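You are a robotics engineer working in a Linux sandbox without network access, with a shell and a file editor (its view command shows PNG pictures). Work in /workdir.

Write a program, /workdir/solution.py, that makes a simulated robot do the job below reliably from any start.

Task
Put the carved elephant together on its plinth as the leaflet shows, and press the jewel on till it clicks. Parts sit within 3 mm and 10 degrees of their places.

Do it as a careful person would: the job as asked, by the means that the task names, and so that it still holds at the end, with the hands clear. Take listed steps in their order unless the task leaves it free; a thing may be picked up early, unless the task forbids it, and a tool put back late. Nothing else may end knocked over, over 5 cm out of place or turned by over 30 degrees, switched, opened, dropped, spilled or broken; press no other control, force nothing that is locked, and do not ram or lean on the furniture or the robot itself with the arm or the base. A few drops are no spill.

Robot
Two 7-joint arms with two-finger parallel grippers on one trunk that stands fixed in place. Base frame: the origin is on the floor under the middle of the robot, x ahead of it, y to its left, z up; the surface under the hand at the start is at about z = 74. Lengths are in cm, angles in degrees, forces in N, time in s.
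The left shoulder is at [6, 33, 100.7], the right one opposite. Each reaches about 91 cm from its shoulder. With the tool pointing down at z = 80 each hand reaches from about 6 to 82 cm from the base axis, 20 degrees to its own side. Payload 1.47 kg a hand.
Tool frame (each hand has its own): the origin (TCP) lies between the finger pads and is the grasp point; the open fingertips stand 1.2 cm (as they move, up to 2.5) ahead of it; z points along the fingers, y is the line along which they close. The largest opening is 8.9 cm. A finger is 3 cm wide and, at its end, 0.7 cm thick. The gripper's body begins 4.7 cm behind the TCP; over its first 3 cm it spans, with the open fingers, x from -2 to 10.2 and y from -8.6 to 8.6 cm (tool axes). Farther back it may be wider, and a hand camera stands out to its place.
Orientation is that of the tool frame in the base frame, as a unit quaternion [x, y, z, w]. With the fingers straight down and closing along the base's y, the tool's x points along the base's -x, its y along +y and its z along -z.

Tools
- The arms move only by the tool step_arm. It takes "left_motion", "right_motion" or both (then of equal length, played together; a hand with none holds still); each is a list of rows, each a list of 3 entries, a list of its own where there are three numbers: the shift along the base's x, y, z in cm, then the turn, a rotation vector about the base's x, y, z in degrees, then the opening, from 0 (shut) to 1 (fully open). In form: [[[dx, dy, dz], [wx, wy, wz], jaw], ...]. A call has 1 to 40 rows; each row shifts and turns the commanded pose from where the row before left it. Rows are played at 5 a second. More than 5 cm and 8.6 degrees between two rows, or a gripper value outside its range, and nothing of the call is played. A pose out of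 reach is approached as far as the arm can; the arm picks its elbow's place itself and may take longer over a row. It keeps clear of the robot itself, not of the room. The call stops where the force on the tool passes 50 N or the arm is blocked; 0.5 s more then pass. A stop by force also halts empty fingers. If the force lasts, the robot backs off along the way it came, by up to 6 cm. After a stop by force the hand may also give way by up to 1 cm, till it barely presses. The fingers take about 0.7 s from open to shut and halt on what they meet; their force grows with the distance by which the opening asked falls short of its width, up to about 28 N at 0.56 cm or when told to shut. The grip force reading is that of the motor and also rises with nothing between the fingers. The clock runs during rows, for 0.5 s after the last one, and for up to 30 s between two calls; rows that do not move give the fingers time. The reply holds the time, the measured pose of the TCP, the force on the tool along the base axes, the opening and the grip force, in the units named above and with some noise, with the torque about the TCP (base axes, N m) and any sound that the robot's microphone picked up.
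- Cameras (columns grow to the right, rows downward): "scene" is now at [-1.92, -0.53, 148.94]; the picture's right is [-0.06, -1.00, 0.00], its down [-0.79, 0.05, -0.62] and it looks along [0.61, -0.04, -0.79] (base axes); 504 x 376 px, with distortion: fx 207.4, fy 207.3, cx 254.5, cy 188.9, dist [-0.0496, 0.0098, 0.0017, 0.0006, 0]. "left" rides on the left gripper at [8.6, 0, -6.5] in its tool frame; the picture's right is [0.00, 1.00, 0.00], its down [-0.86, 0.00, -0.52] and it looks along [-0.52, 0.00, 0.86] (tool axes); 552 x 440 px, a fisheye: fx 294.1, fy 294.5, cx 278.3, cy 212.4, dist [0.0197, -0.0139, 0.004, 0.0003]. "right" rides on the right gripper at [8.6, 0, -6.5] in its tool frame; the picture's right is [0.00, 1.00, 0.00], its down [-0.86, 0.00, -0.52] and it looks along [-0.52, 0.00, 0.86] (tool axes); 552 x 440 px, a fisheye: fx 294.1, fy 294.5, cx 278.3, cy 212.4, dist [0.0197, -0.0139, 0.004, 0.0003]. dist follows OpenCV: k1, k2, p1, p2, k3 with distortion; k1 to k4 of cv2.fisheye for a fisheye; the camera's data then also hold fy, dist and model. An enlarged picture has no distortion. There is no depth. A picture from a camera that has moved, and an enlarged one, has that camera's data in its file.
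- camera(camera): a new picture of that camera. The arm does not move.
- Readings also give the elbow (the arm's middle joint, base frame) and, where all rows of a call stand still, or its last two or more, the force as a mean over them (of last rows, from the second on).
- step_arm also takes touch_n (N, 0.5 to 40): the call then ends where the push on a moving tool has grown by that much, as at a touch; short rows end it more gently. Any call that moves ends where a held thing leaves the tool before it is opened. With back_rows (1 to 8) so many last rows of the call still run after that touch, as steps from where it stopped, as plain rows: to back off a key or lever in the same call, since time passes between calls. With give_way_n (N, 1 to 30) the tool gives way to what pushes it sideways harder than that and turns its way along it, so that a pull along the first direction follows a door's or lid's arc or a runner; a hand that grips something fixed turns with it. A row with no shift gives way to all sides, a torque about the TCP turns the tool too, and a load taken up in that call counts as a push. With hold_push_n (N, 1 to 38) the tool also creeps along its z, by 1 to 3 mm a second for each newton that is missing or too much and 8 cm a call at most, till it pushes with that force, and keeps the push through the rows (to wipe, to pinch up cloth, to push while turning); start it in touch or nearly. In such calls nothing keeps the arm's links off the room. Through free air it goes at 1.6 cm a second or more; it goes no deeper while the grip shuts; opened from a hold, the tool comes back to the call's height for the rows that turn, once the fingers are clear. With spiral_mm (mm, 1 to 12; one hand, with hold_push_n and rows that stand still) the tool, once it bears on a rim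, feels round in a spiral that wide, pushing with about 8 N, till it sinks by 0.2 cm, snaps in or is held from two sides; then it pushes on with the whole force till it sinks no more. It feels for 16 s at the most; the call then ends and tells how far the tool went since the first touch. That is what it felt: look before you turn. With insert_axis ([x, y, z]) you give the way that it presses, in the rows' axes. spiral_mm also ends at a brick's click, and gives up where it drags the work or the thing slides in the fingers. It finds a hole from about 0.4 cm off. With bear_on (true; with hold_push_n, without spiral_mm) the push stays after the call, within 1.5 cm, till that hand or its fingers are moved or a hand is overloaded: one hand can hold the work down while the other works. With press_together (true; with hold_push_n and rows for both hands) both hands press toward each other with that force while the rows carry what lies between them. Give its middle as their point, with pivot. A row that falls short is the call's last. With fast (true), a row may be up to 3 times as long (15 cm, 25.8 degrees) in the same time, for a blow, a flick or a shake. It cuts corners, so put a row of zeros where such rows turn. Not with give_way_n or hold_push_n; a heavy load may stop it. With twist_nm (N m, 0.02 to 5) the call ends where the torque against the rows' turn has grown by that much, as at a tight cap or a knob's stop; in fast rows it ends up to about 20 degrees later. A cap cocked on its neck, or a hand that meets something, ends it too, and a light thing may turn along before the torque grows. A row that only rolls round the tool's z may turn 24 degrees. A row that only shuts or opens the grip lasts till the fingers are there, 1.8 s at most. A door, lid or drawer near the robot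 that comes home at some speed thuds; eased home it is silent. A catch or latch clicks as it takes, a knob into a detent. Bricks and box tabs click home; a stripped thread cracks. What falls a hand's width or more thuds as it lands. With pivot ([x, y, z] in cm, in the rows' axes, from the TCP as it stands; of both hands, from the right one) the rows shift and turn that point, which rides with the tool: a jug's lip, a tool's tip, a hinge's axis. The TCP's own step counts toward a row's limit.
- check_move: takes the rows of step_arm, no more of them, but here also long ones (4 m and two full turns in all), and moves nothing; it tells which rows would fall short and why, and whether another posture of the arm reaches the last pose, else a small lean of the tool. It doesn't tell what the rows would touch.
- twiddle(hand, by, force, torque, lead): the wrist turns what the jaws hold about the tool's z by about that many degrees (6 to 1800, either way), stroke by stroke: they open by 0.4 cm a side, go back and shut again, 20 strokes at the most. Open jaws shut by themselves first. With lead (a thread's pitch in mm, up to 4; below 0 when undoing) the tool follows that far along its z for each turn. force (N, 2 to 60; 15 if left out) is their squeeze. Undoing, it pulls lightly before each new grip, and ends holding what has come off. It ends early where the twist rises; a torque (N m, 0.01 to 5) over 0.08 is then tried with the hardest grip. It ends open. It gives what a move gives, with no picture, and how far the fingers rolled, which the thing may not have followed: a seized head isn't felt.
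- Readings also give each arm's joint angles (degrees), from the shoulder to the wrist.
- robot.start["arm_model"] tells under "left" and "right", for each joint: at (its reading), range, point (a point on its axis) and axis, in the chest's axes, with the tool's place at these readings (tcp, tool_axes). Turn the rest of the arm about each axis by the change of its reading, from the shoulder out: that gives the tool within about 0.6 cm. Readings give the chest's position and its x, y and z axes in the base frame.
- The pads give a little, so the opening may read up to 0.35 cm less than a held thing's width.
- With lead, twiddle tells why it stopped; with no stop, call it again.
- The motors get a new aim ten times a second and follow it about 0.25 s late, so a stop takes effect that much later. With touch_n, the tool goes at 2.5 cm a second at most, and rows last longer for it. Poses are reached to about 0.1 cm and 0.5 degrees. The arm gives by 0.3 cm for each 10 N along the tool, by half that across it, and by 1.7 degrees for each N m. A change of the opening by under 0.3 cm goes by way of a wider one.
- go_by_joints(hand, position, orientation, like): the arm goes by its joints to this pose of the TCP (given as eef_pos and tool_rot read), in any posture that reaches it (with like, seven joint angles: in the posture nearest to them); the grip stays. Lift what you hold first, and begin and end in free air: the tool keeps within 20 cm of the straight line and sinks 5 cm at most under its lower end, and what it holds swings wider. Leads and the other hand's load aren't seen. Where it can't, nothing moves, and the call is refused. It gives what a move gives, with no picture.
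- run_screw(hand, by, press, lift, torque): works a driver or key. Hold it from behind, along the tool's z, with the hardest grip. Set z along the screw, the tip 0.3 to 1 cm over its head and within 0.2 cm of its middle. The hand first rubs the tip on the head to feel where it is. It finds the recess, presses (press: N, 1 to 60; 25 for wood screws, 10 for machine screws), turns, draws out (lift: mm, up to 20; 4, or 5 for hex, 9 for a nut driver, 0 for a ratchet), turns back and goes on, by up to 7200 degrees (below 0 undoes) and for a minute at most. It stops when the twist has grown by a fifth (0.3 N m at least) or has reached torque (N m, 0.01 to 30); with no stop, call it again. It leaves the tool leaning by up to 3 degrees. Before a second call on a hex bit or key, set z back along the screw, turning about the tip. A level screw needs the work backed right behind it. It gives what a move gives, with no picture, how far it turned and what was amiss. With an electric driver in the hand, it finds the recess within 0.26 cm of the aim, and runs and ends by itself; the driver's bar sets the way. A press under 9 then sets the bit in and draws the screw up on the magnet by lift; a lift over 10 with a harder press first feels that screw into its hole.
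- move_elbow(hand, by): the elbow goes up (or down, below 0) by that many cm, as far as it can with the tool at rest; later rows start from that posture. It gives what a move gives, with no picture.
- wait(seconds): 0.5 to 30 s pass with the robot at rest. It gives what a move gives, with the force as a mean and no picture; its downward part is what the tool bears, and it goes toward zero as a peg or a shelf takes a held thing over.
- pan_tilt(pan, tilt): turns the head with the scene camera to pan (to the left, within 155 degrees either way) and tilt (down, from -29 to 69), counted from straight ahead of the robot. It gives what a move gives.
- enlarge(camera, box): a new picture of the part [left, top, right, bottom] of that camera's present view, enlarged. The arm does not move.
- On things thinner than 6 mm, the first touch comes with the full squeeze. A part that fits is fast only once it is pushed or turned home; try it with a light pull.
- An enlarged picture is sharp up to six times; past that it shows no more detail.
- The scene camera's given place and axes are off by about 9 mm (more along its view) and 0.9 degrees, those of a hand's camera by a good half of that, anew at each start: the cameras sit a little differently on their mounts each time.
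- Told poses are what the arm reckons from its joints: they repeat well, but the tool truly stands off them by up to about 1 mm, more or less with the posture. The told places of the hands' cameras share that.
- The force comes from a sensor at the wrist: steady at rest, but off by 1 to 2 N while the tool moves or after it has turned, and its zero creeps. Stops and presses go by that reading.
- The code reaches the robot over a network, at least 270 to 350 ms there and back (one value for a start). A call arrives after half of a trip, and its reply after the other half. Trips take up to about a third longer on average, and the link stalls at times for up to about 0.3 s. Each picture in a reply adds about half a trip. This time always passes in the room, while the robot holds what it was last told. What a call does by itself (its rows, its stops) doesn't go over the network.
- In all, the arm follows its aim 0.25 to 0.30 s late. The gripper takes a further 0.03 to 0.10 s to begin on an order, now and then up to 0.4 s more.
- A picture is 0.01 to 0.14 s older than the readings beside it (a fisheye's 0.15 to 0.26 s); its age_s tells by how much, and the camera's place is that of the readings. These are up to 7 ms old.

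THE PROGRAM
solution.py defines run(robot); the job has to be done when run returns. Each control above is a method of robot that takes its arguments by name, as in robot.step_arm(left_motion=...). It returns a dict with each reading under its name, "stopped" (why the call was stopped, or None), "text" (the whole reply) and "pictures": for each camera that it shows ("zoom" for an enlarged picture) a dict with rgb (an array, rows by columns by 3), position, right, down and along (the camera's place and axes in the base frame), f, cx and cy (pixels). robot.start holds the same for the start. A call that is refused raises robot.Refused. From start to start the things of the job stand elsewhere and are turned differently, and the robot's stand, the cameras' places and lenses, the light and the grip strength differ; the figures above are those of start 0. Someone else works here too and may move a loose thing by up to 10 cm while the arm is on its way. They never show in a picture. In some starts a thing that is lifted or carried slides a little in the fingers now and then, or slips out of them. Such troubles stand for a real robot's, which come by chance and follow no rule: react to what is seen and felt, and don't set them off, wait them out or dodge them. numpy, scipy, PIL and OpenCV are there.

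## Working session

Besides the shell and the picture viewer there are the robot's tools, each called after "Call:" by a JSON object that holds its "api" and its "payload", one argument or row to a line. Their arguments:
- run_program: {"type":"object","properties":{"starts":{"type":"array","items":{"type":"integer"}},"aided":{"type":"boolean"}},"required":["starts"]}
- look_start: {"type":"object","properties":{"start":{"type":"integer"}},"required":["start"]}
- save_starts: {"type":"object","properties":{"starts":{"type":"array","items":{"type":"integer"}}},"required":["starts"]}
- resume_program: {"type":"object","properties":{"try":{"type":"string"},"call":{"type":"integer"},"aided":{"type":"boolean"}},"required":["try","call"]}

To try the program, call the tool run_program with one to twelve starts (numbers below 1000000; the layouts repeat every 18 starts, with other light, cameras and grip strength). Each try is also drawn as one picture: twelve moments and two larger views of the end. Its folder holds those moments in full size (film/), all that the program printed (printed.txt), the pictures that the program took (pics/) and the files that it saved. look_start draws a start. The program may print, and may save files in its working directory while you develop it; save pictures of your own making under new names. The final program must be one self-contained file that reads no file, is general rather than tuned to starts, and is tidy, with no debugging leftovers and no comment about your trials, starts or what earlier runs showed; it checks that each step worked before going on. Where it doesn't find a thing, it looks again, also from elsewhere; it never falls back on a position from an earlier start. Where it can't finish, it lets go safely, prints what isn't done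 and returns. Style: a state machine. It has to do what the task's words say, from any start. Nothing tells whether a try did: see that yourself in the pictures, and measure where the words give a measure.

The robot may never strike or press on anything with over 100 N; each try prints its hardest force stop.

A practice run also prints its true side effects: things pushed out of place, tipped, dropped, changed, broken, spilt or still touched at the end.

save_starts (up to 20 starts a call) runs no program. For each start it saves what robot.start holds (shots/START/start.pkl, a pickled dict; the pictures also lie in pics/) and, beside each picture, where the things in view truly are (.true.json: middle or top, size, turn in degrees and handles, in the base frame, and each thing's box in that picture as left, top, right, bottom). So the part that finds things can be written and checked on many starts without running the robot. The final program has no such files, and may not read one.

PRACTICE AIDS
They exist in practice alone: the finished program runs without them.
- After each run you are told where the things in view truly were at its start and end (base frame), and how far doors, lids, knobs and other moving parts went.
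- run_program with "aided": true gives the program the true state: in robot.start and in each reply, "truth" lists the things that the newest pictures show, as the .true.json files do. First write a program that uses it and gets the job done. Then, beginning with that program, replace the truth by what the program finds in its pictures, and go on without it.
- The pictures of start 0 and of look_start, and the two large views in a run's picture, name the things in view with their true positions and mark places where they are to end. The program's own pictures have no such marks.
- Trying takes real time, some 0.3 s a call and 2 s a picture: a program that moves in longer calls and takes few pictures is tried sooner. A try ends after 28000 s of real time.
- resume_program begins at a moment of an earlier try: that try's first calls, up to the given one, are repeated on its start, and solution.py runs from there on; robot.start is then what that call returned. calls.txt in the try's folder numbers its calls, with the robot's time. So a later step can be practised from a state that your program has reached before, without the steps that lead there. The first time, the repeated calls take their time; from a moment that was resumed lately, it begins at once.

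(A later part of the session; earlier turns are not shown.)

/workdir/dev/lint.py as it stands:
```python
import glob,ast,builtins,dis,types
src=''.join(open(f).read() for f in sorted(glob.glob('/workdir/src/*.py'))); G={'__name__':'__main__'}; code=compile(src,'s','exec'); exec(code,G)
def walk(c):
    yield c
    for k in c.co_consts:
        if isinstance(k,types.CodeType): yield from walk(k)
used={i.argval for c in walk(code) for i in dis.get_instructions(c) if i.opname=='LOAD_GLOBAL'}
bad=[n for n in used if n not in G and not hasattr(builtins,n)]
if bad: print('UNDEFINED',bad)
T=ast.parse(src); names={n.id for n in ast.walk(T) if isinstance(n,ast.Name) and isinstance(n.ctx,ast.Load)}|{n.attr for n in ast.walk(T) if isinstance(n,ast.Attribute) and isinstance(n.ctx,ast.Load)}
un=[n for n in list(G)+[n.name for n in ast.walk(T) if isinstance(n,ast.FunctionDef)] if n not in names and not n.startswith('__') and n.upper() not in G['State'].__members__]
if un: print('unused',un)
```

Call:
{"api": "run_program", "payload": {
  "starts": [0,1,2,3,4,5],
  "aided": true
}}

```text
start 0: the program ran to its end; ended at 733 s after 441 calls; force stops 0; side effects: none; picture: runs/019_start0/film.png
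truly, at the start (base frame, cm): oval plinth middle [60.6, -2.1, 74.9], turned -1.0 degrees; elephant leg middle [55.6, 11.7, 77.2], turned 141.0 degrees; elephant leg middle [59.4, 16.5, 77.2], turned 169.0 degrees; elephant leg middle [62.8, -14.4, 77.2], turned -49.0 degrees; elephant leg middle [60.7, 11.0, 77.2], turned -166.0 degrees; elephant body middle [48.9, 24.2, 77.9], turned 111.0 degrees; elephant head middle [68.2, -27.1, 77.0], turned -102.0 degrees; elephant ear middle [57.4, -25.4, 78.1], turned 79.0 degrees; elephant ear middle [56.2, -31.9, 78.1], turned 79.0 degrees; elephant tail middle [64.2, -9.3, 74.5], turned -76.0 degrees; wooden tusk middle [75.4, -42.6, 75.7], turned -115.0 degrees; wooden tusk middle [80.0, -44.8, 75.7], turned -115.0 degrees; saddle middle [43.0, -18.4, 76.2], turned 26.0 degrees; lotus cup middle [52.6, -13.0, 75.5], turned 96.0 degrees; flame jewel middle [45.7, 3.3, 75.7], turned -39.0 degrees; ear holder middle [56.1, -31.9, 76.6], turned -101.0 degrees
truly, at the end (base frame, cm): oval plinth middle [60.6, -2.1, 74.9], turned -1.0 degrees; elephant leg middle [63.6, -3.6, 78.0], turned -95.0 degrees; elephant leg middle [63.6, -0.6, 78.0], turned -117.0 degrees; elephant leg middle [57.6, -0.5, 78.0], turned 40.0 degrees; elephant leg middle [57.6, -3.6, 78.0], turned 73.0 degrees; elephant body middle [62.5, -2.1, 84.3], turned 0.0 degrees; elephant head middle [70.6, -2.2, 85.6], turned 0.0 degrees; elephant ear middle [57.4, -25.4, 78.1], turned 79.0 degrees; elephant ear middle [56.2, -31.9, 78.1], turned 79.0 degrees; elephant tail middle [64.2, -9.3, 74.5], turned -76.0 degrees; wooden tusk middle [75.4, -42.6, 75.7], turned -115.0 degrees; wooden tusk middle [80.0, -44.8, 75.7], turned -115.0 degrees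; saddle middle [60.6, -2.1, 85.1], turned 0.0 degrees; lotus cup middle [52.6, -13.0, 75.5], turned 96.0 degrees; flame jewel middle [45.7, 3.3, 75.7], turned -39.0 degrees; ear holder middle [56.1, -31.9, 76.6], turned -101.0 degrees
Not done: left tusk, right tusk, left ear, right ear, tail, cup, jewel

start 1: the program ran to its end; ended at 905 s after 517 calls; force stops 0; side effects: none; picture: runs/019_start1/film.png
truly, at the start (base frame, cm): oval plinth middle [65.5, -5.4, 74.9], turned 179.0 degrees; elephant leg middle [57.3, 17.0, 77.2], turned -148.0 degrees; elephant leg middle [60.5, 11.0, 77.2], turned 15.0 degrees; elephant leg middle [79.2, 27.2, 77.2], turned -46.0 degrees; elephant leg middle [41.8, -8.5, 77.2], turned 78.0 degrees; elephant body middle [51.9, 30.5, 77.9], turned 93.0 degrees; elephant head middle [67.8, -18.0, 77.0], turned -82.0 degrees; elephant ear middle [49.7, -19.6, 78.1], turned 122.0 degrees; elephant ear middle [53.3, -25.2, 78.1], turned 122.0 degrees; elephant tail middle [85.7, -39.0, 74.5], turned 45.0 degrees; wooden tusk middle [65.9, -41.4, 75.7], turned -102.0 degrees; wooden tusk middle [70.8, -42.4, 75.7], turned -102.0 degrees; saddle middle [42.8, -0.5, 76.2], turned -119.0 degrees; lotus cup middle [49.2, 11.4, 75.5], turned 28.0 degrees; flame jewel middle [51.5, -4.1, 75.7], turned -93.0 degrees; ear holder middle [53.2, -25.2, 76.6], turned -58.0 degrees
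truly, at the end (base frame, cm): oval plinth middle [65.5, -5.4, 74.9], turned 179.0 degrees; elephant leg middle [68.5, -4.0, 78.0], turned -103.0 degrees; elephant leg middle [62.4, -6.8, 78.0], turned 44.0 degrees; elephant leg middle [62.5, -3.8, 78.0], turned -92.0 degrees; elephant leg middle [68.4, -7.0, 78.0], turned -163.0 degrees; elephant body middle [67.3, -5.5, 84.3], turned -2.0 degrees; elephant head middle [75.4, -5.8, 85.6], turned -3.0 degrees; elephant ear middle [49.7, -19.6, 78.1], turned 122.0 degrees; elephant ear middle [53.3, -25.2, 78.1], turned 122.0 degrees; elephant tail middle [85.7, -39.0, 74.5], turned 45.0 degrees; wooden tusk middle [77.3, -3.3, 83.6], turned -63.0 degrees; wooden tusk middle [43.7, -9.5, 74.4], turned 49.0 degrees; saddle middle [65.3, -5.5, 85.1], turned 179.0 degrees; lotus cup middle [49.2, 11.4, 75.5], turned 28.0 degrees; flame jewel middle [51.5, -4.1, 75.7], turned -93.0 degrees; ear holder middle [53.2, -25.2, 76.6], turned -58.0 degrees
Not done: right tusk, left ear, right ear, tail, cup, jewel

start 2: the program ran to its end; ended at 915 s after 567 calls; force stops 0; side effects: none; picture: runs/019_start2/film.png
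truly, at the start (base frame, cm): oval plinth middle [54.4, -8.0, 74.9], turned -176.0 degrees; elephant leg middle [51.4, 24.8, 77.2], turned -9.0 degrees; elephant leg middle [72.1, 11.0, 77.2], turned 140.0 degrees; elephant leg middle [40.0, 13.2, 77.2], turned 0.0 degrees; elephant leg middle [42.3, 3.9, 77.2], turned -92.0 degrees; elephant body middle [51.4, 11.0, 77.9], turned 92.0 degrees; elephant head middle [61.1, -28.8, 77.0], turned -78.0 degrees; elephant ear middle [43.5, -28.0, 78.1], turned 97.0 degrees; elephant ear middle [44.3, -34.6, 78.1], turned 97.0 degrees; elephant tail middle [37.4, -46.8, 74.5], turned 178.0 degrees; wooden tusk middle [57.1, -49.2, 75.7], turned -81.0 degrees; wooden tusk middle [62.0, -48.4, 75.7], turned -81.0 degrees; saddle middle [38.6, -7.6, 76.2], turned 5.0 degrees; lotus cup middle [33.8, -18.2, 75.5], turned -40.0 degrees; flame jewel middle [34.1, -31.9, 75.7], turned 178.0 degrees; ear holder middle [44.2, -34.6, 76.6], turned -83.0 degrees
truly, at the end (base frame, cm): oval plinth middle [54.4, -8.0, 74.9], turned -176.0 degrees; elephant leg middle [51.5, -9.8, 78.0], turned 160.0 degrees; elephant leg middle [51.3, -6.7, 78.0], turned 39.0 degrees; elephant leg middle [57.5, -9.4, 78.0], turned -26.0 degrees; elephant leg middle [57.3, -6.3, 78.0], turned 32.0 degrees; elephant body middle [56.2, -8.0, 84.3], turned 4.0 degrees; elephant head middle [64.3, -7.5, 85.6], turned 3.0 degrees; elephant ear middle [43.5, -28.0, 78.1], turned 97.0 degrees; elephant ear middle [44.3, -34.6, 78.1], turned 97.0 degrees; elephant tail middle [37.4, -46.8, 74.5], turned 178.0 degrees; wooden tusk middle [53.8, -21.6, 74.4], turned -11.0 degrees; wooden tusk middle [66.0, -4.9, 83.7], turned -57.0 degrees; saddle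 middle [54.3, -8.1, 85.1], turned -176.0 degrees; lotus cup middle [33.8, -18.2, 75.5], turned -40.0 degrees; flame jewel middle [34.1, -31.9, 75.7], turned 178.0 degrees; ear holder middle [44.2, -34.6, 76.6], turned -83.0 degrees
Not done: right tusk, left ear, right ear, tail, cup, jewel

start 3: the program ran to its end; ended at 949 s after 548 calls; force stops 0; side effects: none; picture: runs/019_start3/film.png
truly, at the start (base frame, cm): oval plinth middle [66.9, -4.1, 74.9], turned 61.0 degrees; elephant leg middle [82.0, 28.9, 77.2], turned 116.0 degrees; elephant leg middle [52.8, 7.2, 77.2], turned -172.0 degrees; elephant leg middle [84.5, 34.1, 77.2], turned 136.0 degrees; elephant leg middle [42.3, -4.8, 77.2], turned 158.0 degrees; elephant body middle [46.5, 18.9, 77.9], turned -14.0 degrees; elephant head middle [66.4, -26.0, 77.0], turned -129.0 degrees; elephant ear middle [44.8, -23.7, 78.1], turned 112.0 degrees; elephant ear middle [47.2, -29.8, 78.1], turned 112.0 degrees; elephant tail middle [59.7, -46.6, 74.5], turned 69.0 degrees; wooden tusk middle [76.0, -34.9, 75.7], turned -105.0 degrees; wooden tusk middle [80.8, -36.2, 75.7], turned -105.0 degrees; saddle middle [60.4, 23.0, 76.2], turned 145.0 degrees; lotus cup middle [61.3, 10.9, 75.5], turned 143.0 degrees; flame jewel middle [50.6, -10.1, 75.7], turned 94.0 degrees; ear holder middle [47.2, -29.8, 76.6], turned -68.0 degrees
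truly, at the end (base frame, cm): oval plinth middle [66.9, -4.1, 74.9], turned 61.0 degrees; elephant leg middle [64.0, -6.0, 78.0], turned 131.0 degrees; elephant leg middle [69.6, -2.2, 78.0], turned 52.0 degrees; elephant leg middle [67.0, -0.7, 78.0], turned 106.0 degrees; elephant leg middle [66.7, -7.4, 78.0], turned -142.0 degrees; elephant body middle [67.7, -2.4, 84.3], turned 61.0 degrees; elephant head middle [71.6, 4.7, 85.6], turned 62.0 degrees; elephant ear middle [44.8, -23.7, 78.1], turned 112.0 degrees; elephant ear middle [47.2, -29.8, 78.1], turned 112.0 degrees; elephant tail middle [59.7, -46.6, 74.5], turned 69.0 degrees; wooden tusk middle [70.4, 7.5, 83.8], turned 2.0 degrees; wooden tusk middle [80.8, -36.2, 75.7], turned -100.0 degrees; saddle middle [66.8, -4.1, 85.1], turned 61.0 degrees; lotus cup middle [61.3, 10.9, 75.5], turned 143.0 degrees; flame jewel middle [50.6, -10.1, 75.7], turned 94.0 degrees; ear holder middle [47.2, -29.8, 76.6], turned -68.0 degrees
Not done: right tusk, left ear, right ear, tail, cup, jewel

start 4: the program ran to its end; ended at 840 s after 515 calls; force stops 0; side effects: none; picture: runs/019_start4/film.png
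truly, at the start (base frame, cm): oval plinth middle [62.8, -5.8, 74.9], turned -81.0 degrees; elephant leg middle [80.4, 36.0, 77.2], turned 68.0 degrees; elephant leg middle [46.9, 18.1, 77.2], turned -100.0 degrees; elephant leg middle [47.4, 23.2, 77.2], turned 44.0 degrees; elephant leg middle [65.9, 10.8, 77.2], turned 100.0 degrees; elephant body middle [62.3, 23.6, 78.0], turned -105.0 degrees; elephant head middle [74.0, -22.5, 77.0], turned -104.0 degrees; elephant ear middle [60.2, -27.6, 78.1], turned 94.0 degrees; elephant ear middle [60.7, -34.1, 78.1], turned 94.0 degrees; elephant tail middle [68.9, -11.0, 75.1], turned 179.0 degrees; wooden tusk middle [83.0, -33.5, 75.7], turned -64.0 degrees; wooden tusk middle [87.5, -31.3, 75.7], turned -64.0 degrees; saddle middle [50.1, -1.9, 76.2], turned 55.0 degrees; lotus cup middle [49.7, -17.5, 75.5], turned -54.0 degrees; flame jewel middle [52.2, -23.7, 75.7], turned 28.0 degrees; ear holder middle [60.7, -34.2, 76.6], turned -86.0 degrees
truly, at the end (base frame, cm): oval plinth middle [62.8, -5.9, 74.9], turned -81.0 degrees; elephant leg middle [60.9, -3.2, 78.0], turned -89.0 degrees; elephant leg middle [64.8, -8.6, 78.0], turned -62.0 degrees; elephant leg middle [61.8, -9.1, 78.0], turned -7.0 degrees; elephant leg middle [63.9, -2.7, 78.0], turned 93.0 degrees; elephant body middle [62.5, -4.1, 84.3], turned 99.0 degrees; elephant head middle [61.2, 3.9, 85.6], turned 101.0 degrees; elephant ear middle [60.2, -27.6, 78.1], turned 94.0 degrees; elephant ear middle [60.7, -34.1, 78.1], turned 94.0 degrees; elephant tail middle [68.9, -11.0, 75.1], turned 178.0 degrees; wooden tusk middle [58.4, 5.3, 83.7], turned 42.0 degrees; wooden tusk middle [87.5, -31.3, 75.7], turned -9.0 degrees; saddle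 middle [62.8, -6.0, 85.1], turned 99.0 degrees; lotus cup middle [49.7, -17.5, 75.5], turned -54.0 degrees; flame jewel middle [52.2, -23.7, 75.7], turned 28.0 degrees
Not done: right tusk, left ear, right ear, tail, cup, jewel

start 5: the program ran to its end; ended at 770 s after 457 calls; force stops 0; side effects: none; picture: runs/019_start5/film.png
truly, at the start (base frame, cm): oval plinth middle [69.3, -18.6, 74.9], turned 21.0 degrees; elephant leg middle [61.7, -5.5, 77.2], turned -121.0 degrees; elephant leg middle [61.3, 9.1, 77.2], turned -151.0 degrees; elephant leg middle [68.8, -3.7, 77.2], turned 40.0 degrees; elephant leg middle [87.5, 14.7, 77.2], turned 39.0 degrees; elephant body middle [52.3, -3.6, 77.9], turned -85.0 degrees; elephant head middle [74.5, -35.9, 77.0], turned -112.0 degrees; elephant ear middle [61.3, -35.7, 78.1], turned 94.0 degrees; elephant ear middle [61.7, -42.3, 78.1], turned 94.0 degrees; elephant tail middle [62.7, -27.1, 74.5], turned 137.0 degrees; wooden tusk middle [76.2, -47.0, 75.7], turned -99.0 degrees; wooden tusk middle [81.2, -47.7, 75.7], turned -99.0 degrees; saddle middle [61.1, 19.0, 76.2], turned -92.0 degrees; lotus cup middle [47.4, -37.2, 75.5], turned -120.0 degrees; flame jewel middle [69.5, -51.4, 75.7], turned 50.0 degrees; ear holder middle [61.6, -42.3, 76.6], turned -86.0 degrees
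truly, at the end (base frame, cm): oval plinth middle [69.3, -18.6, 74.9], turned 21.0 degrees; elephant leg middle [71.5, -16.1, 78.0], turned 170.0 degrees; elephant leg middle [72.6, -18.9, 78.0], turned -55.0 degrees; elephant leg middle [67.0, -21.1, 78.0], turned 75.0 degrees; elephant leg middle [65.9, -18.3, 78.0], turned -14.0 degrees; elephant body middle [71.0, -17.9, 84.3], turned 22.0 degrees; elephant head middle [78.5, -14.9, 85.6], turned 22.0 degrees; elephant ear middle [61.3, -35.7, 78.1], turned 94.0 degrees; elephant ear middle [61.7, -42.3, 78.1], turned 94.0 degrees; elephant tail middle [62.7, -27.1, 74.5], turned 137.0 degrees; wooden tusk middle [50.7, -9.4, 74.4], turned 20.0 degrees; wooden tusk middle [81.2, -47.7, 75.7], turned -99.0 degrees; saddle middle [69.2, -18.6, 85.1], turned -158.0 degrees; lotus cup middle [47.4, -37.2, 75.5], turned -120.0 degrees; flame jewel middle [69.5, -51.4, 75.7], turned 50.0 degrees
Not done: left tusk, right tusk, left ear, right ear, tail, cup, jewel
```

```bash
cd /workdir; ls; wc -l src/*.py; ls runs | tail -20; cat mk.sh lc.sh lg.sh
```

```text
dev
lc.sh
lg.sh
mk.sh
pics
runs
sh.py
shots
solution.py
src
start0
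tools
v
   248 src/10_math.py
   156 src/20_models.py
    82 src/25_kinds.py
   233 src/30_vision.py
   132 src/35_search.py
   225 src/40_arm.py
   329 src/50_world.py
   115 src/60_rig.py
   302 src/70_eyes.py
   503 src/80_job.py
  2325 total
010_start8
011_start8
012_start8
013_start8
014_start8
015_start8
016_start8
017_start8
018_start0
018_start1
018_start2
018_start3
018_start4
018_start5
019_start0
019_start1
019_start2
019_start3
019_start4
019_start5
#!/bin/bash
# mk.sh [resume pickle|-] [stop step] [stop state]: development build
cd /workdir; cat src/*.py dev/hook.py > solution.py
R=None; [ -n "$1" ] && [ "$1" != - ] && R="'$1'"; S=None; [ -n "$2" ] && S="('$2','$3')"
echo "RESUME=$R; STOP=$S" >> solution.py; python3 -m py_compile solution.py; rm -rf __pycache__
python3 dev/lint.py
#!/bin/bash
# lc.sh RUN [from] [to]: shorter still
W=400 /workdir/lg.sh "$@" | grep -v "fit.*moved.*sup \[[^]]*\] true" | sed -E 's/ true-est.*//; s/moved \[[^]]*\] //; s/stopped in.*TOUCH.{0,75}/TOUCH /; s/ tip \[.*\] q/ q/' | cut -c1-170
#!/bin/bash
# lg.sh RUN [from] [to]: compact log (fits, stances, setbacks, guarded moves)
awk -v a=${2:-0} -v b=${3:-99999} '$1>=a && $1<=b' /workdir/runs/$1/log.txt | grep -E "fit|stance|!!|stock|force on|blocked|heard|click|thud|Error|File|END|REFUSED" | sed -E 's/ +/ /g; s/\[ /[/g; s/ \]/]/g; s/^ ([0-9]+) [0-9.]+/\1/; s/'"'"'//g; s/, /,/g; s/ q \[[^]]*\] rows/ rows/; s/the force on the tool changed.*asked/TOUCH/; s/\b0\.([0-9])/.\1/g' | cut -c1-${W:-200}
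```

```bash
cd /workdir; cat src/80_job.py
```

```text
# ----------------------------------------------------------- state machine

class State(Enum):
    SURVEY = auto()       # find the table and what is on it
    CALIBRATE = auto()    # find how the cameras sit
    CHOOSE = auto()       # take up the leaflet's next step
    LOCATE = auto()       # look closely at the part
    PLAN = auto()         # choose hand and grasp
    APPROACH = auto()     # hover over the part and see that it is still there
    PICK = auto()
    ROUTE = auto()        # see how the part is held and whether that will do for its seat
    HAND_OVER = auto()
    SET_DOWN = auto()     # lay the part where it can be gripped better
    CARRY = auto()
    ALIGN = auto()
    INSERT = auto()
    PRESS = auto()        # the jewel, till it clicks
    VERIFY = auto()       # see that the part is home before letting go
    RELEASE = auto()
    INSPECT = auto()      # see that parts have stayed in their seats
    MEND = auto()         # take hold again of a part that has not
    SEEK = auto()         # look over the table for whatever has moved or is missing
    RECOVER = auto()
    GIVE_UP = auto()
    DONE = auto()


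@dataclass(eq=False)
class Step:
    """One seat on the elephant, and the part that is in it."""
    name: str
    kind: Kind
    carrier: "Step"
    local: np.ndarray
    part: Thing = None
    stance: Stance = None
    checked: bool = True
    setbacks: int = 0

    @property
    def seat(self):
        return self.carrier.part.pose @ self.local

    @property
    def outlet(self):
        return self.seat[:3, 2] * (self.kind.depth + 0.9)

    def nearest_seat(self, part):
        """The seat, turned as the part's symmetry allows to be most like the part's pose."""
        local = inverse(self.seat) @ part.pose
        yaw = heading(swing(local[:3, 2], Z) @ local)
        return self.seat @ turn(Z, yaw if self.kind.period == ROUND else self.kind.period * round(yaw / self.kind.period))

    def slack(self, looseness):
        play = looseness * np.array([0.03, 0.03, 0.03, 0.7, 0.7, 0.01 if self.kind.period == ROUND else 1.2])
        return Slack(self.part, play, inverse(self.carrier.part.pose) @ self.nearest_seat(self.part))

    def error(self, part):
        """How far a part is beside its seat, above it, and turned from it."""
        six = twist(inverse(self.nearest_seat(part)) @ part.pose)
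        return length(six[:2]), six[2], length(six[3:])


def leaflet_steps(plinth, shoulder):
    """The steps in the leaflet's order; the legs farthest from a shoulder go in first."""
    mirror = np.diag([1, -1, 1, 1])
    base = Step("plinth", PLINTH, None, np.eye(4), plinth)
    holes = sorted(LEG_HOLES, key=lambda hole: -length(apply(plinth.pose, hole) - shoulder))
    legs = [Step(f"leg {k + 1}", LEG, base, shift(*hole + PLINTH_TOP * Z)) for k, hole in enumerate(holes)]
    body = Step("body", BODY, base, shift(0, 0, PLINTH_TOP + LEG_TOP))
    saddle = Step("saddle", SADDLE, body, shift(0, 0, BACK_TOP))
    head = Step("head", HEAD, body, shift(*NECK))
    cup = Step("cup", CUP, body, shift(0, 0, BACK_TOP + SADDLE_TOP))
    return [base, *legs, body, saddle, head,
            Step("left tusk", TUSK, head, TUSK_SOCKET),
            Step("right tusk", TUSK, head, mirror @ TUSK_SOCKET @ mirror),
            Step("left ear", EAR, head, shift(*EAR_SLOT)),
            Step("right ear", EAR, head, mirror @ shift(*EAR_SLOT) @ mirror @ turn(Z, 180)),
            Step("tail", TAIL, body, shift(*RUMP)),
            cup, Step("jewel", JEWEL, cup, shift(0, 0, CUP_TOP))]


SLIDES = sorted(grid((0, -1, 1), [0], (0, 1, -1), [0], range(-60, 61, 20), [0]), key=lambda six: length(six / (1, 1, 1, 1, 20, 1)))


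def held_slack(part, looseness):
    """A held part can slide and swivel between the pads."""
    deviations = looseness * np.array([0.3, 0.1, 0.3, 2.5, 6, 2.5])
    return Slack(part, deviations, frame=inverse(part.local) @ shift(0, 0, 1.5))


def has_slid(part, grasp):
    """Whether a part is held otherwise than was planned."""
    slide = twist(part.local @ grasp)
    return length(slide[:3]) > 0.5 or length(slide[3:]) > 8


class Job:
    PATIENCE = 12

    def __init__(self, robot):
        self.rig = Rig(robot)
        self.world, self.eyes = self.rig.world, Eyes(self.rig)
        self.steps, self.step = [], Step("survey", TABLE, None, np.eye(4))
        self.part = self.hand = self.study = self.stance = self.grasp = None
        self.exits, self.stances, self.troubles = [], {}, Counter()
        self.state = State.SURVEY

    def run(self):
        while self.state is not State.DONE:
            try:
                self.state = getattr(self, self.state.name.lower())()
            except Setback as setback:
                print(f"{self.step.name}: {setback}")
                self.step.setbacks += 1
                self.troubles[self.part] += 1
                self.state = State.RECOVER if self.step.setbacks < self.PATIENCE else State.GIVE_UP

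    # What the states share.

    def built(self):
        return [step.part for step in self.steps if step.part]

    def waiting(self):
        return [step for step in self.steps if not step.part]

    def wanted(self):
        """The kind of part that is needed next, if none is at hand."""
        kind = next((step.kind for step in self.waiting()), None)
        return kind if set(self.world.of(kind)) <= set(self.built()) else None

    def free_hands(self):
        return [hand for hand in self.rig.hands if not hand.load]

    def doubt_the_work(self):
        for step in self.steps[1:]:
            step.checked = not step.part

    def built_slacks(self):
        """The plinth may have been nudged, and every joint has a little play."""
        return [resting_slack(self.steps[0].part, 0.4, 3)] + [step.slack(1) for step in self.steps[1:] if step.part]

    def study_load(self, looseness):
        part = self.part
        return Study(self.eyes, part, [held_slack(part, looseness)], part.centre, part.shape.radius + 2)

    def study_seat(self, radius, helper=None):
        """Sees how the part in the fingers stands to its seat.  It takes a helper's view to tell a slide."""
        part, carrier = self.part, self.step.carrier.part
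        point = (self.step.seat[:3, 3] + part.centre) / 2
        study = Study(self.eyes, part, [held_slack(part, 1 if helper else 0.15)] + self.built_slacks(), point,
                      radius + 0.5 * part.shape.radius, carrier)
        study.pursue(self.cameras(), helper, 0.05, 0.1 * radius + 0.2)
        if helper:
            study.cast_about(SLIDES)
        if study.refutes(carrier):
            self.doubt_the_work()
            raise Setback(f"the {carrier.kind.name} is not where it was")
        if study.refutes(part) and (helper or study.support(part)[0] < 0.3):
            raise Setback("the part is not clearly seen in the fingers")

    def withdraw(self):
        while self.exits:
            hand, pose = self.exits[-1]
            if not hand.other.load:
                self.rig.park(hand.other)
            self.exits.pop()
            self.rig.glide(hand, pose, first=0.2)

    def cameras(self):
        return [self.eyes.head] + [hand.camera for hand in self.rig.hands]

    def seat_stances(self, hand, grasps):
        return Stances(self.world, hand, self.part, grasps, self.step.seat @ self.part.kind.spins, self.step.outlet)

    def leaves(self, hand):
        if hand not in self.stances:
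            self.stances[hand] = self.seat_stances(hand, grasps_of(self.part.kind))
        return self.stances[hand]

    def takes(self, hand, pose):
        return Stances(self.world, hand, self.part, grasps_of(self.part.kind), pose @ self.part.kind.spins, 2 * Z)

    def hands_by_nearness(self, point):
        return sorted(self.rig.hands, key=lambda hand: (bool(hand.load), length(hand.arm.shoulder - point)))

    def hover(self, hand, pose, posture):
        postures, change = hand.arm.follow(pose[None], posture)
        if np.isinf(change[0]):
            raise Setback("the place is out of reach")
        self.rig.park(hand.other)
        self.rig.travel(hand, postures[0])

    def reach_in(self, hand, goal):
        """Takes the open fingers round the part, feeling for anything in their way."""
        if length(apply(inverse(goal), hand.tool.pose[:3, 3]) + Stances.BACK_OFF * Z) > 1.5:
            raise Setback("the part is not where it was")
        self.exits = [(hand, hand.tool.pose)]
        self.rig.sweep(hand, goal @ shift(0, 0, -4.5))
        if self.rig.glide(hand, goal, last=0.08, touch_n=3.5)["stopped"]:
            if length(hand.tool.pose[:3, 3] - goal[:3, 3]) > 0.4:
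                raise Setback("the fingers met something on their way to the part")
            self.rig.glide(hand, hand.tool.pose @ shift(0, 0, -0.05))

    def leave(self, hand):
        """Opens the fingers and draws them back."""
        away = hand.tool.pose @ shift(0, 0, -Stances.BACK_OFF)
        self.exits = [(hand, away)]
        self.rig.let_go(hand)
        self.rig.sweep(hand, away, first=0.3)
        self.exits = []

    def lay(self, stance, rest):
        """Lowers the load till it touches the table, and leaves it there."""
        hand, above = stance.hand, shifted(stance.tool, (2 + Stances.LIFT) * Z)
        self.hover(hand, above, stance.posture)
        self.exits = [(hand, above)]
        self.rig.glide(hand, shifted(stance.tool, -0.3 * Z), last=0.05, touch_n=3)
        self.rig.glide(hand, shifted(hand.tool.pose, 0.1 * Z))
        hand.unload().put(rest, self.world.table)
        self.leave(hand)

    def in_line(self, offset):
        """The tool's pose that holds the part in line with its seat, at an offset."""
        return shifted(self.step.nearest_seat(self.part), offset) @ inverse(self.part.local)

    # The states.

    def survey(self):
        for hand in self.rig.hands:
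            self.rig.follow(hand, [REST_POSTURE])
        views = self.eyes.find_table(pan=(-5, -12, 2)[self.step.setbacks % 3])
        self.eyes.take_stock(views, thorough=False)
        if self.eyes.missing():
            self.eyes.take_stock(views, thorough=True)
        if not self.world.of(PLINTH):
            raise Setback("the plinth is not in sight")
        return State.CALIBRATE

    def calibrate(self):
        self.eyes.calibrate()
        plinth, (left, right) = self.world.of(PLINTH)[0], self.rig.hands
        if plinth.pose[:3, 0] @ (plinth.centre - right.arm.shoulder) < 0:
            plinth.local = plinth.local @ turn(Z, 180)
        self.steps = leaflet_steps(plinth, left.arm.shoulder)
        return State.CHOOSE

    def choose(self):
        if not self.waiting():
            print("The elephant is together and the jewel has clicked.")
            return State.DONE
        if self.hand and self.hand.load:
            return State.ROUTE if self.step is self.waiting()[0] else State.SET_DOWN
        self.step, self.stances = self.waiting()[0], {}
        loose = sorted((thing for thing in self.world.of(self.step.kind) if thing not in self.built()),
                       key=lambda thing: (self.troubles[thing], thing is not self.part, thing.centre[0]))
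        if not loose:
            raise Setback("the part is not in sight")
        self.part = loose[0]
        return State.LOCATE

    def locate(self):
        part = self.part
        slacks = [resting_slack(thing) for thing in (part, part.parent) if thing is not self.world.table]
        self.study = Study(self.eyes, part, slacks, part.centre, part.shape.radius + 2)
        self.study.pursue(self.cameras(), self.hands_by_nearness(part.centre)[0], 0.16, 0.8)
        if self.study.support(part)[0] < 0.5:
            part.put(part.pose)
            raise Setback("the part is not where it was")
        return State.PLAN

    def plan(self):
        hands = self.hands_by_nearness(self.part.centre)
        takes = {hand: self.takes(hand, self.part.pose) for hand in hands}
        plans = []
        for hand in hands:
            if not plans or plans[0][0] > 4.5:
                plans += [(take.cost + leave.cost, take) for take, leave in direct_plans(takes[hand], self.leaves(hand))]
        if all(cost > 7 for cost, _ in plans):
            givings = {hand: assortment(takes[hand], 12) for hand in hands}
            plans += [(take.cost + 20, take) for hand in hands for take in givings[hand]]
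            for hand in hands:
                if givings[hand] and self.part.kind.passable:
                    pair = handover_pair(self.part.kind, givings[hand], assortment(self.leaves(hand.other), 30))
                    plans += [(pair[0] + 1, pair[1])] if pair else []
        if not plans:
            raise Setback("neither hand can get at the part")
        self.stance = min(plans, key=lambda plan: plan[0])[1]
        self.hand, self.grasp = self.stance.hand, inverse(self.part.pose) @ self.stance.tool
        return State.APPROACH

    def approach(self):
        hand, part, study = self.hand, self.part, self.study
        self.rig.set_fingers(hand, self.stance.opening)
        self.hover(hand, self.stance.tool @ shift(0, 0, -Stances.BACK_OFF), self.stance.posture)
        earlier = len(study.views)
        for camera in (hand.camera, self.eyes.head):
            if len(study.views) == earlier:
                study.look(camera)
        study.fit(0.5)
        score, share = support(study.views[earlier:], part, self.world.scene())
        if share > 0 and score < 0.45:
            part.put(part.pose)
            raise Setback("the part is not where it was")
        return State.PICK

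    def pick(self):
        hand, goal, table = self.hand, self.part.pose @ self.grasp, self.world.table.pose[2, 3]
        if self.part.centre[2] < table + 0.8:  # round a thin part the fingers go right down to the table
            gap = lowest(carried(goal, gripper_balls([hand.opening])[0])) - table
            goal = shifted(goal, -min(gap + 0.05, 0.4) * Z)
        self.reach_in(hand, goal)
        self.rig.seize(hand, self.part, self.stance.width)
        above = shifted(hand.tool.pose, (2 + Stances.LIFT) * Z)
        self.exits = [(hand, above)]
        self.rig.sweep(hand, above, first=0.2)
        self.exits = []
        return State.ROUTE

    def route(self):
        hand, part = self.hand, self.part
        glance = self.study_load(0.15).pursue([hand.camera, self.eyes.head], None, 0, 0.3)
        if glance.support(part)[0] < 0.65 or self.step.setbacks > 1:
            self.study_load(1).pursue(self.cameras(), hand.other, 0.09, 0.7).cast_about(SLIDES)
        table = self.seat_stances(hand, present_grasp(hand))
        if len(cheapest([table], np.arange(1))):
            self.stance = table.stance(0)
            return State.CARRY
        held = Stance(hand, part.pose, inverse(part.local), hand.width, hand.posture, 0)
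        pair = part.kind.passable and handover_pair(part.kind, [held], assortment(self.leaves(hand.other), 30))
        if not pair:
            return State.SET_DOWN
        self.grasp, self.stance = pair[2:]
        return State.HAND_OVER

    def hand_over(self):
        giver, taker, part = self.hand, self.hand.other, self.part
        self.rig.park(taker)
        self.rig.set_fingers(taker, self.stance.opening)
        for hand, posture in zip((giver, taker), meeting(self.world, giver, self.grasp)):
            self.rig.travel(hand, posture)
        planned = part.local
        study = self.study_load(1).pursue(self.cameras(), None, 0, 0.6)
        if study.refutes(part) or has_slid(part, inverse(planned)):
            raise Setback("the part has shifted in the fingers")
        self.reach_in(taker, part.pose @ self.grasp)
        self.rig.seize(taker, part, self.stance.width)
        self.hand, giver.load = taker, None
        self.leave(giver)
        return State.ROUTE

    def set_down(self):
        options = []
        for stance, rest in itertools.islice(resting_stances(self.world, self.hand), 8):
            plans = [plan for hand in self.rig.hands for plan in direct_plans(self.takes(hand, rest), self.leaves(hand))]
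            options.append((stance.cost + min([take.cost + leave.cost for take, leave in plans], default=20), stance, rest))
            if plans:
                break
        if not options:
            raise Setback("there is no place to set the part down")
        self.lay(*min(options, key=lambda option: option[0])[1:])
        self.step.setbacks += 1
        return State.CHOOSE if self.step.setbacks < self.PATIENCE else State.GIVE_UP

    def carry(self):
        hand, step = self.hand, self.step
        self.hover(hand, shifted(self.stance.tool, step.outlet + Stances.LIFT * Z), self.stance.posture)
        self.study_seat(6)
        if has_slid(self.part, self.stance.grasp):
            raise Setback("the part has shifted in the fingers")
        self.exits = [(hand, hand.tool.pose)]
        goal = self.in_line(step.outlet)
        self.rig.sweep(hand, goal, last=0.3, touch_n=4)
        self.exits.append((hand, goal))
        return State.ALIGN

    def align(self):
        hand, step = self.hand, self.step
        for _ in range(4):
            self.study_seat(3, hand.other)
            if has_slid(self.part, self.stance.grasp):
                raise Setback("the part has shifted in the fingers")
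            aside, _, turned = step.error(self.part)
            if aside < 0.2 and turned < 2.5:
                return State.INSERT
            self.rig.sweep(hand, self.in_line(step.outlet), last=0.3)
        raise Setback("the part does not come into line with its seat")

    def insert(self):
        hand, step = self.hand, self.step
        axis = step.seat[:3, 2]
        self.rig.clicked = False
        self.rig.glide(hand, self.in_line((step.kind.depth + 0.25) * axis), 0.2, 0.2)
        self.rig.glide(hand, self.in_line(-0.08 * axis), 0.08, 0.08, touch_n=4)
        proud = step.error(self.part)[1]
        if step.kind is JEWEL and proud < 0.6:
            return State.PRESS
        if proud < 0.25:
            return State.VERIFY
        if step.kind is CUP:
            self.part.local = self.part.local @ turn(Z, PETAL)
            raise Setback("its square hole is not in line with the peg; turning it on by a petal")
        raise Setback(f"the part stopped {proud:.1f} cm short of its seat")

    def press(self):
        for force in (8, 15, 22, 30):
            if not self.rig.clicked:
                self.rig.glide(self.hand, shifted(self.hand.tool.pose, -0.04 * force * Z), 0.04, 0.04, touch_n=force)
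                self.rig.glide(self.hand, self.in_line(0.03 * Z), 0.1, 0.1)
        if not self.rig.clicked:
            raise Setback("the jewel did not click")
        return State.RELEASE

    def verify(self):
        self.study_seat(3)
        aside, proud, turned = self.step.error(self.part)
        if aside > 0.25 or proud > 0.25 or turned > 7:
            raise Setback("the part is not seen in its seat")
        return State.RELEASE

    def release(self):
        hand, step = self.hand, self.step
        self.rig.park(hand.other)
        step.stance = replace(self.stance, grasp=inverse(self.part.local))
        step.part, step.checked = hand.unload(step.carrier.part), False
        self.leave(hand)
        if not self.waiting():
            self.doubt_the_work()
        return State.INSPECT

    def inspect(self):
        step = next((step for step in reversed(self.steps) if not step.checked), None)
        if step is None:
            return State.SEEK
        part, step.checked = step.part, True
        slacks = [step.slack(6)] + [slack for slack in self.built_slacks() if slack.thing is not part]
        study = Study(self.eyes, part, slacks, part.centre, part.shape.radius + 2.5, step.carrier.part)
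        helper = self.hand.other if self.hand.load else self.hand
        for tolerance in (0.12, 0):
            study.pursue([helper.camera, self.eyes.head] if tolerance else [], helper, tolerance, 0.6)
            aside, proud, turned = step.error(part)
            if not study.refutes(part) and np.hypot(aside, proud) < 0.25 and turned < 8.5:
                return State.INSPECT
        print(f"{step.name}: it is not in its seat")
        step.setbacks += 1
        if study.refutes(part):
            for other in self.steps[::-1]:
                if other.part and other.part.rides_on(part):
                    other.part.put(other.part.pose)
                    other.part, other.checked = None, True
        elif not self.hand.load:
            self.step, self.part, self.stances = step, part, {}
            return State.MEND
        return State.INSPECT

    def mend(self):
        step = self.step
        self.hand, self.stance, step.checked = step.stance.hand, step.stance, False
        tool = self.part.pose @ self.stance.grasp
        gripper = carried(tool, gripper_balls([self.stance.opening]))
        if step.setbacks >= self.PATIENCE or self.world.clearance(gripper, [self.part])[0] < 0:
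            return State.GIVE_UP
        self.rig.set_fingers(self.hand, self.stance.opening)
        self.hover(self.hand, tool @ shift(0, 0, -Stances.BACK_OFF), self.stance.posture)
        self.reach_in(self.hand, tool)
        self.rig.seize(self.hand, self.part, self.stance.width)
        step.part = None
        self.exits = [(self.hand, shifted(tool, step.outlet + up * Z)) for up in (Stances.LIFT, 0)]
        self.rig.glide(self.hand, self.in_line(-0.15 * step.seat[:3, 2]), 0.08, 0.08, touch_n=6)
        return State.PRESS if step.kind is JEWEL else State.VERIFY

    def seek(self):
        self.rig.park(*self.free_hands())
        if not all(step.checked for step in self.steps):
            self.rig.park(self.hand)
        views = self.eyes.tiles(self.world.table)
        changed = self.eyes.review(views)
        if changed or self.wanted():
            self.eyes.take_stock(views, thorough=True)
        if self.wanted():
            self.eyes.scout(self.free_hands(), self.wanted(), (self.part or self.steps[0].part).centre)
        return State.CHOOSE if all(step.checked for step in self.steps) else State.INSPECT

    def recover(self):
        self.withdraw()
        return State.SEEK if self.steps else State.SURVEY

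    def give_up(self):
        with suppress(Setback):
            self.withdraw()
        with suppress(Setback, StopIteration):
            if self.hand and self.hand.load:
                self.lay(*next(resting_stances(self.world, self.hand)))
        with suppress(Setback):
            if self.world.table:
                self.rig.park(*self.free_hands())
        undone = [step.name for step in self.steps if not (step.part and step.checked)]
        print("Not done:", ", ".join(undone) if self.steps else "everything")
        return State.DONE


def run(robot):
    Job(robot).run()
```

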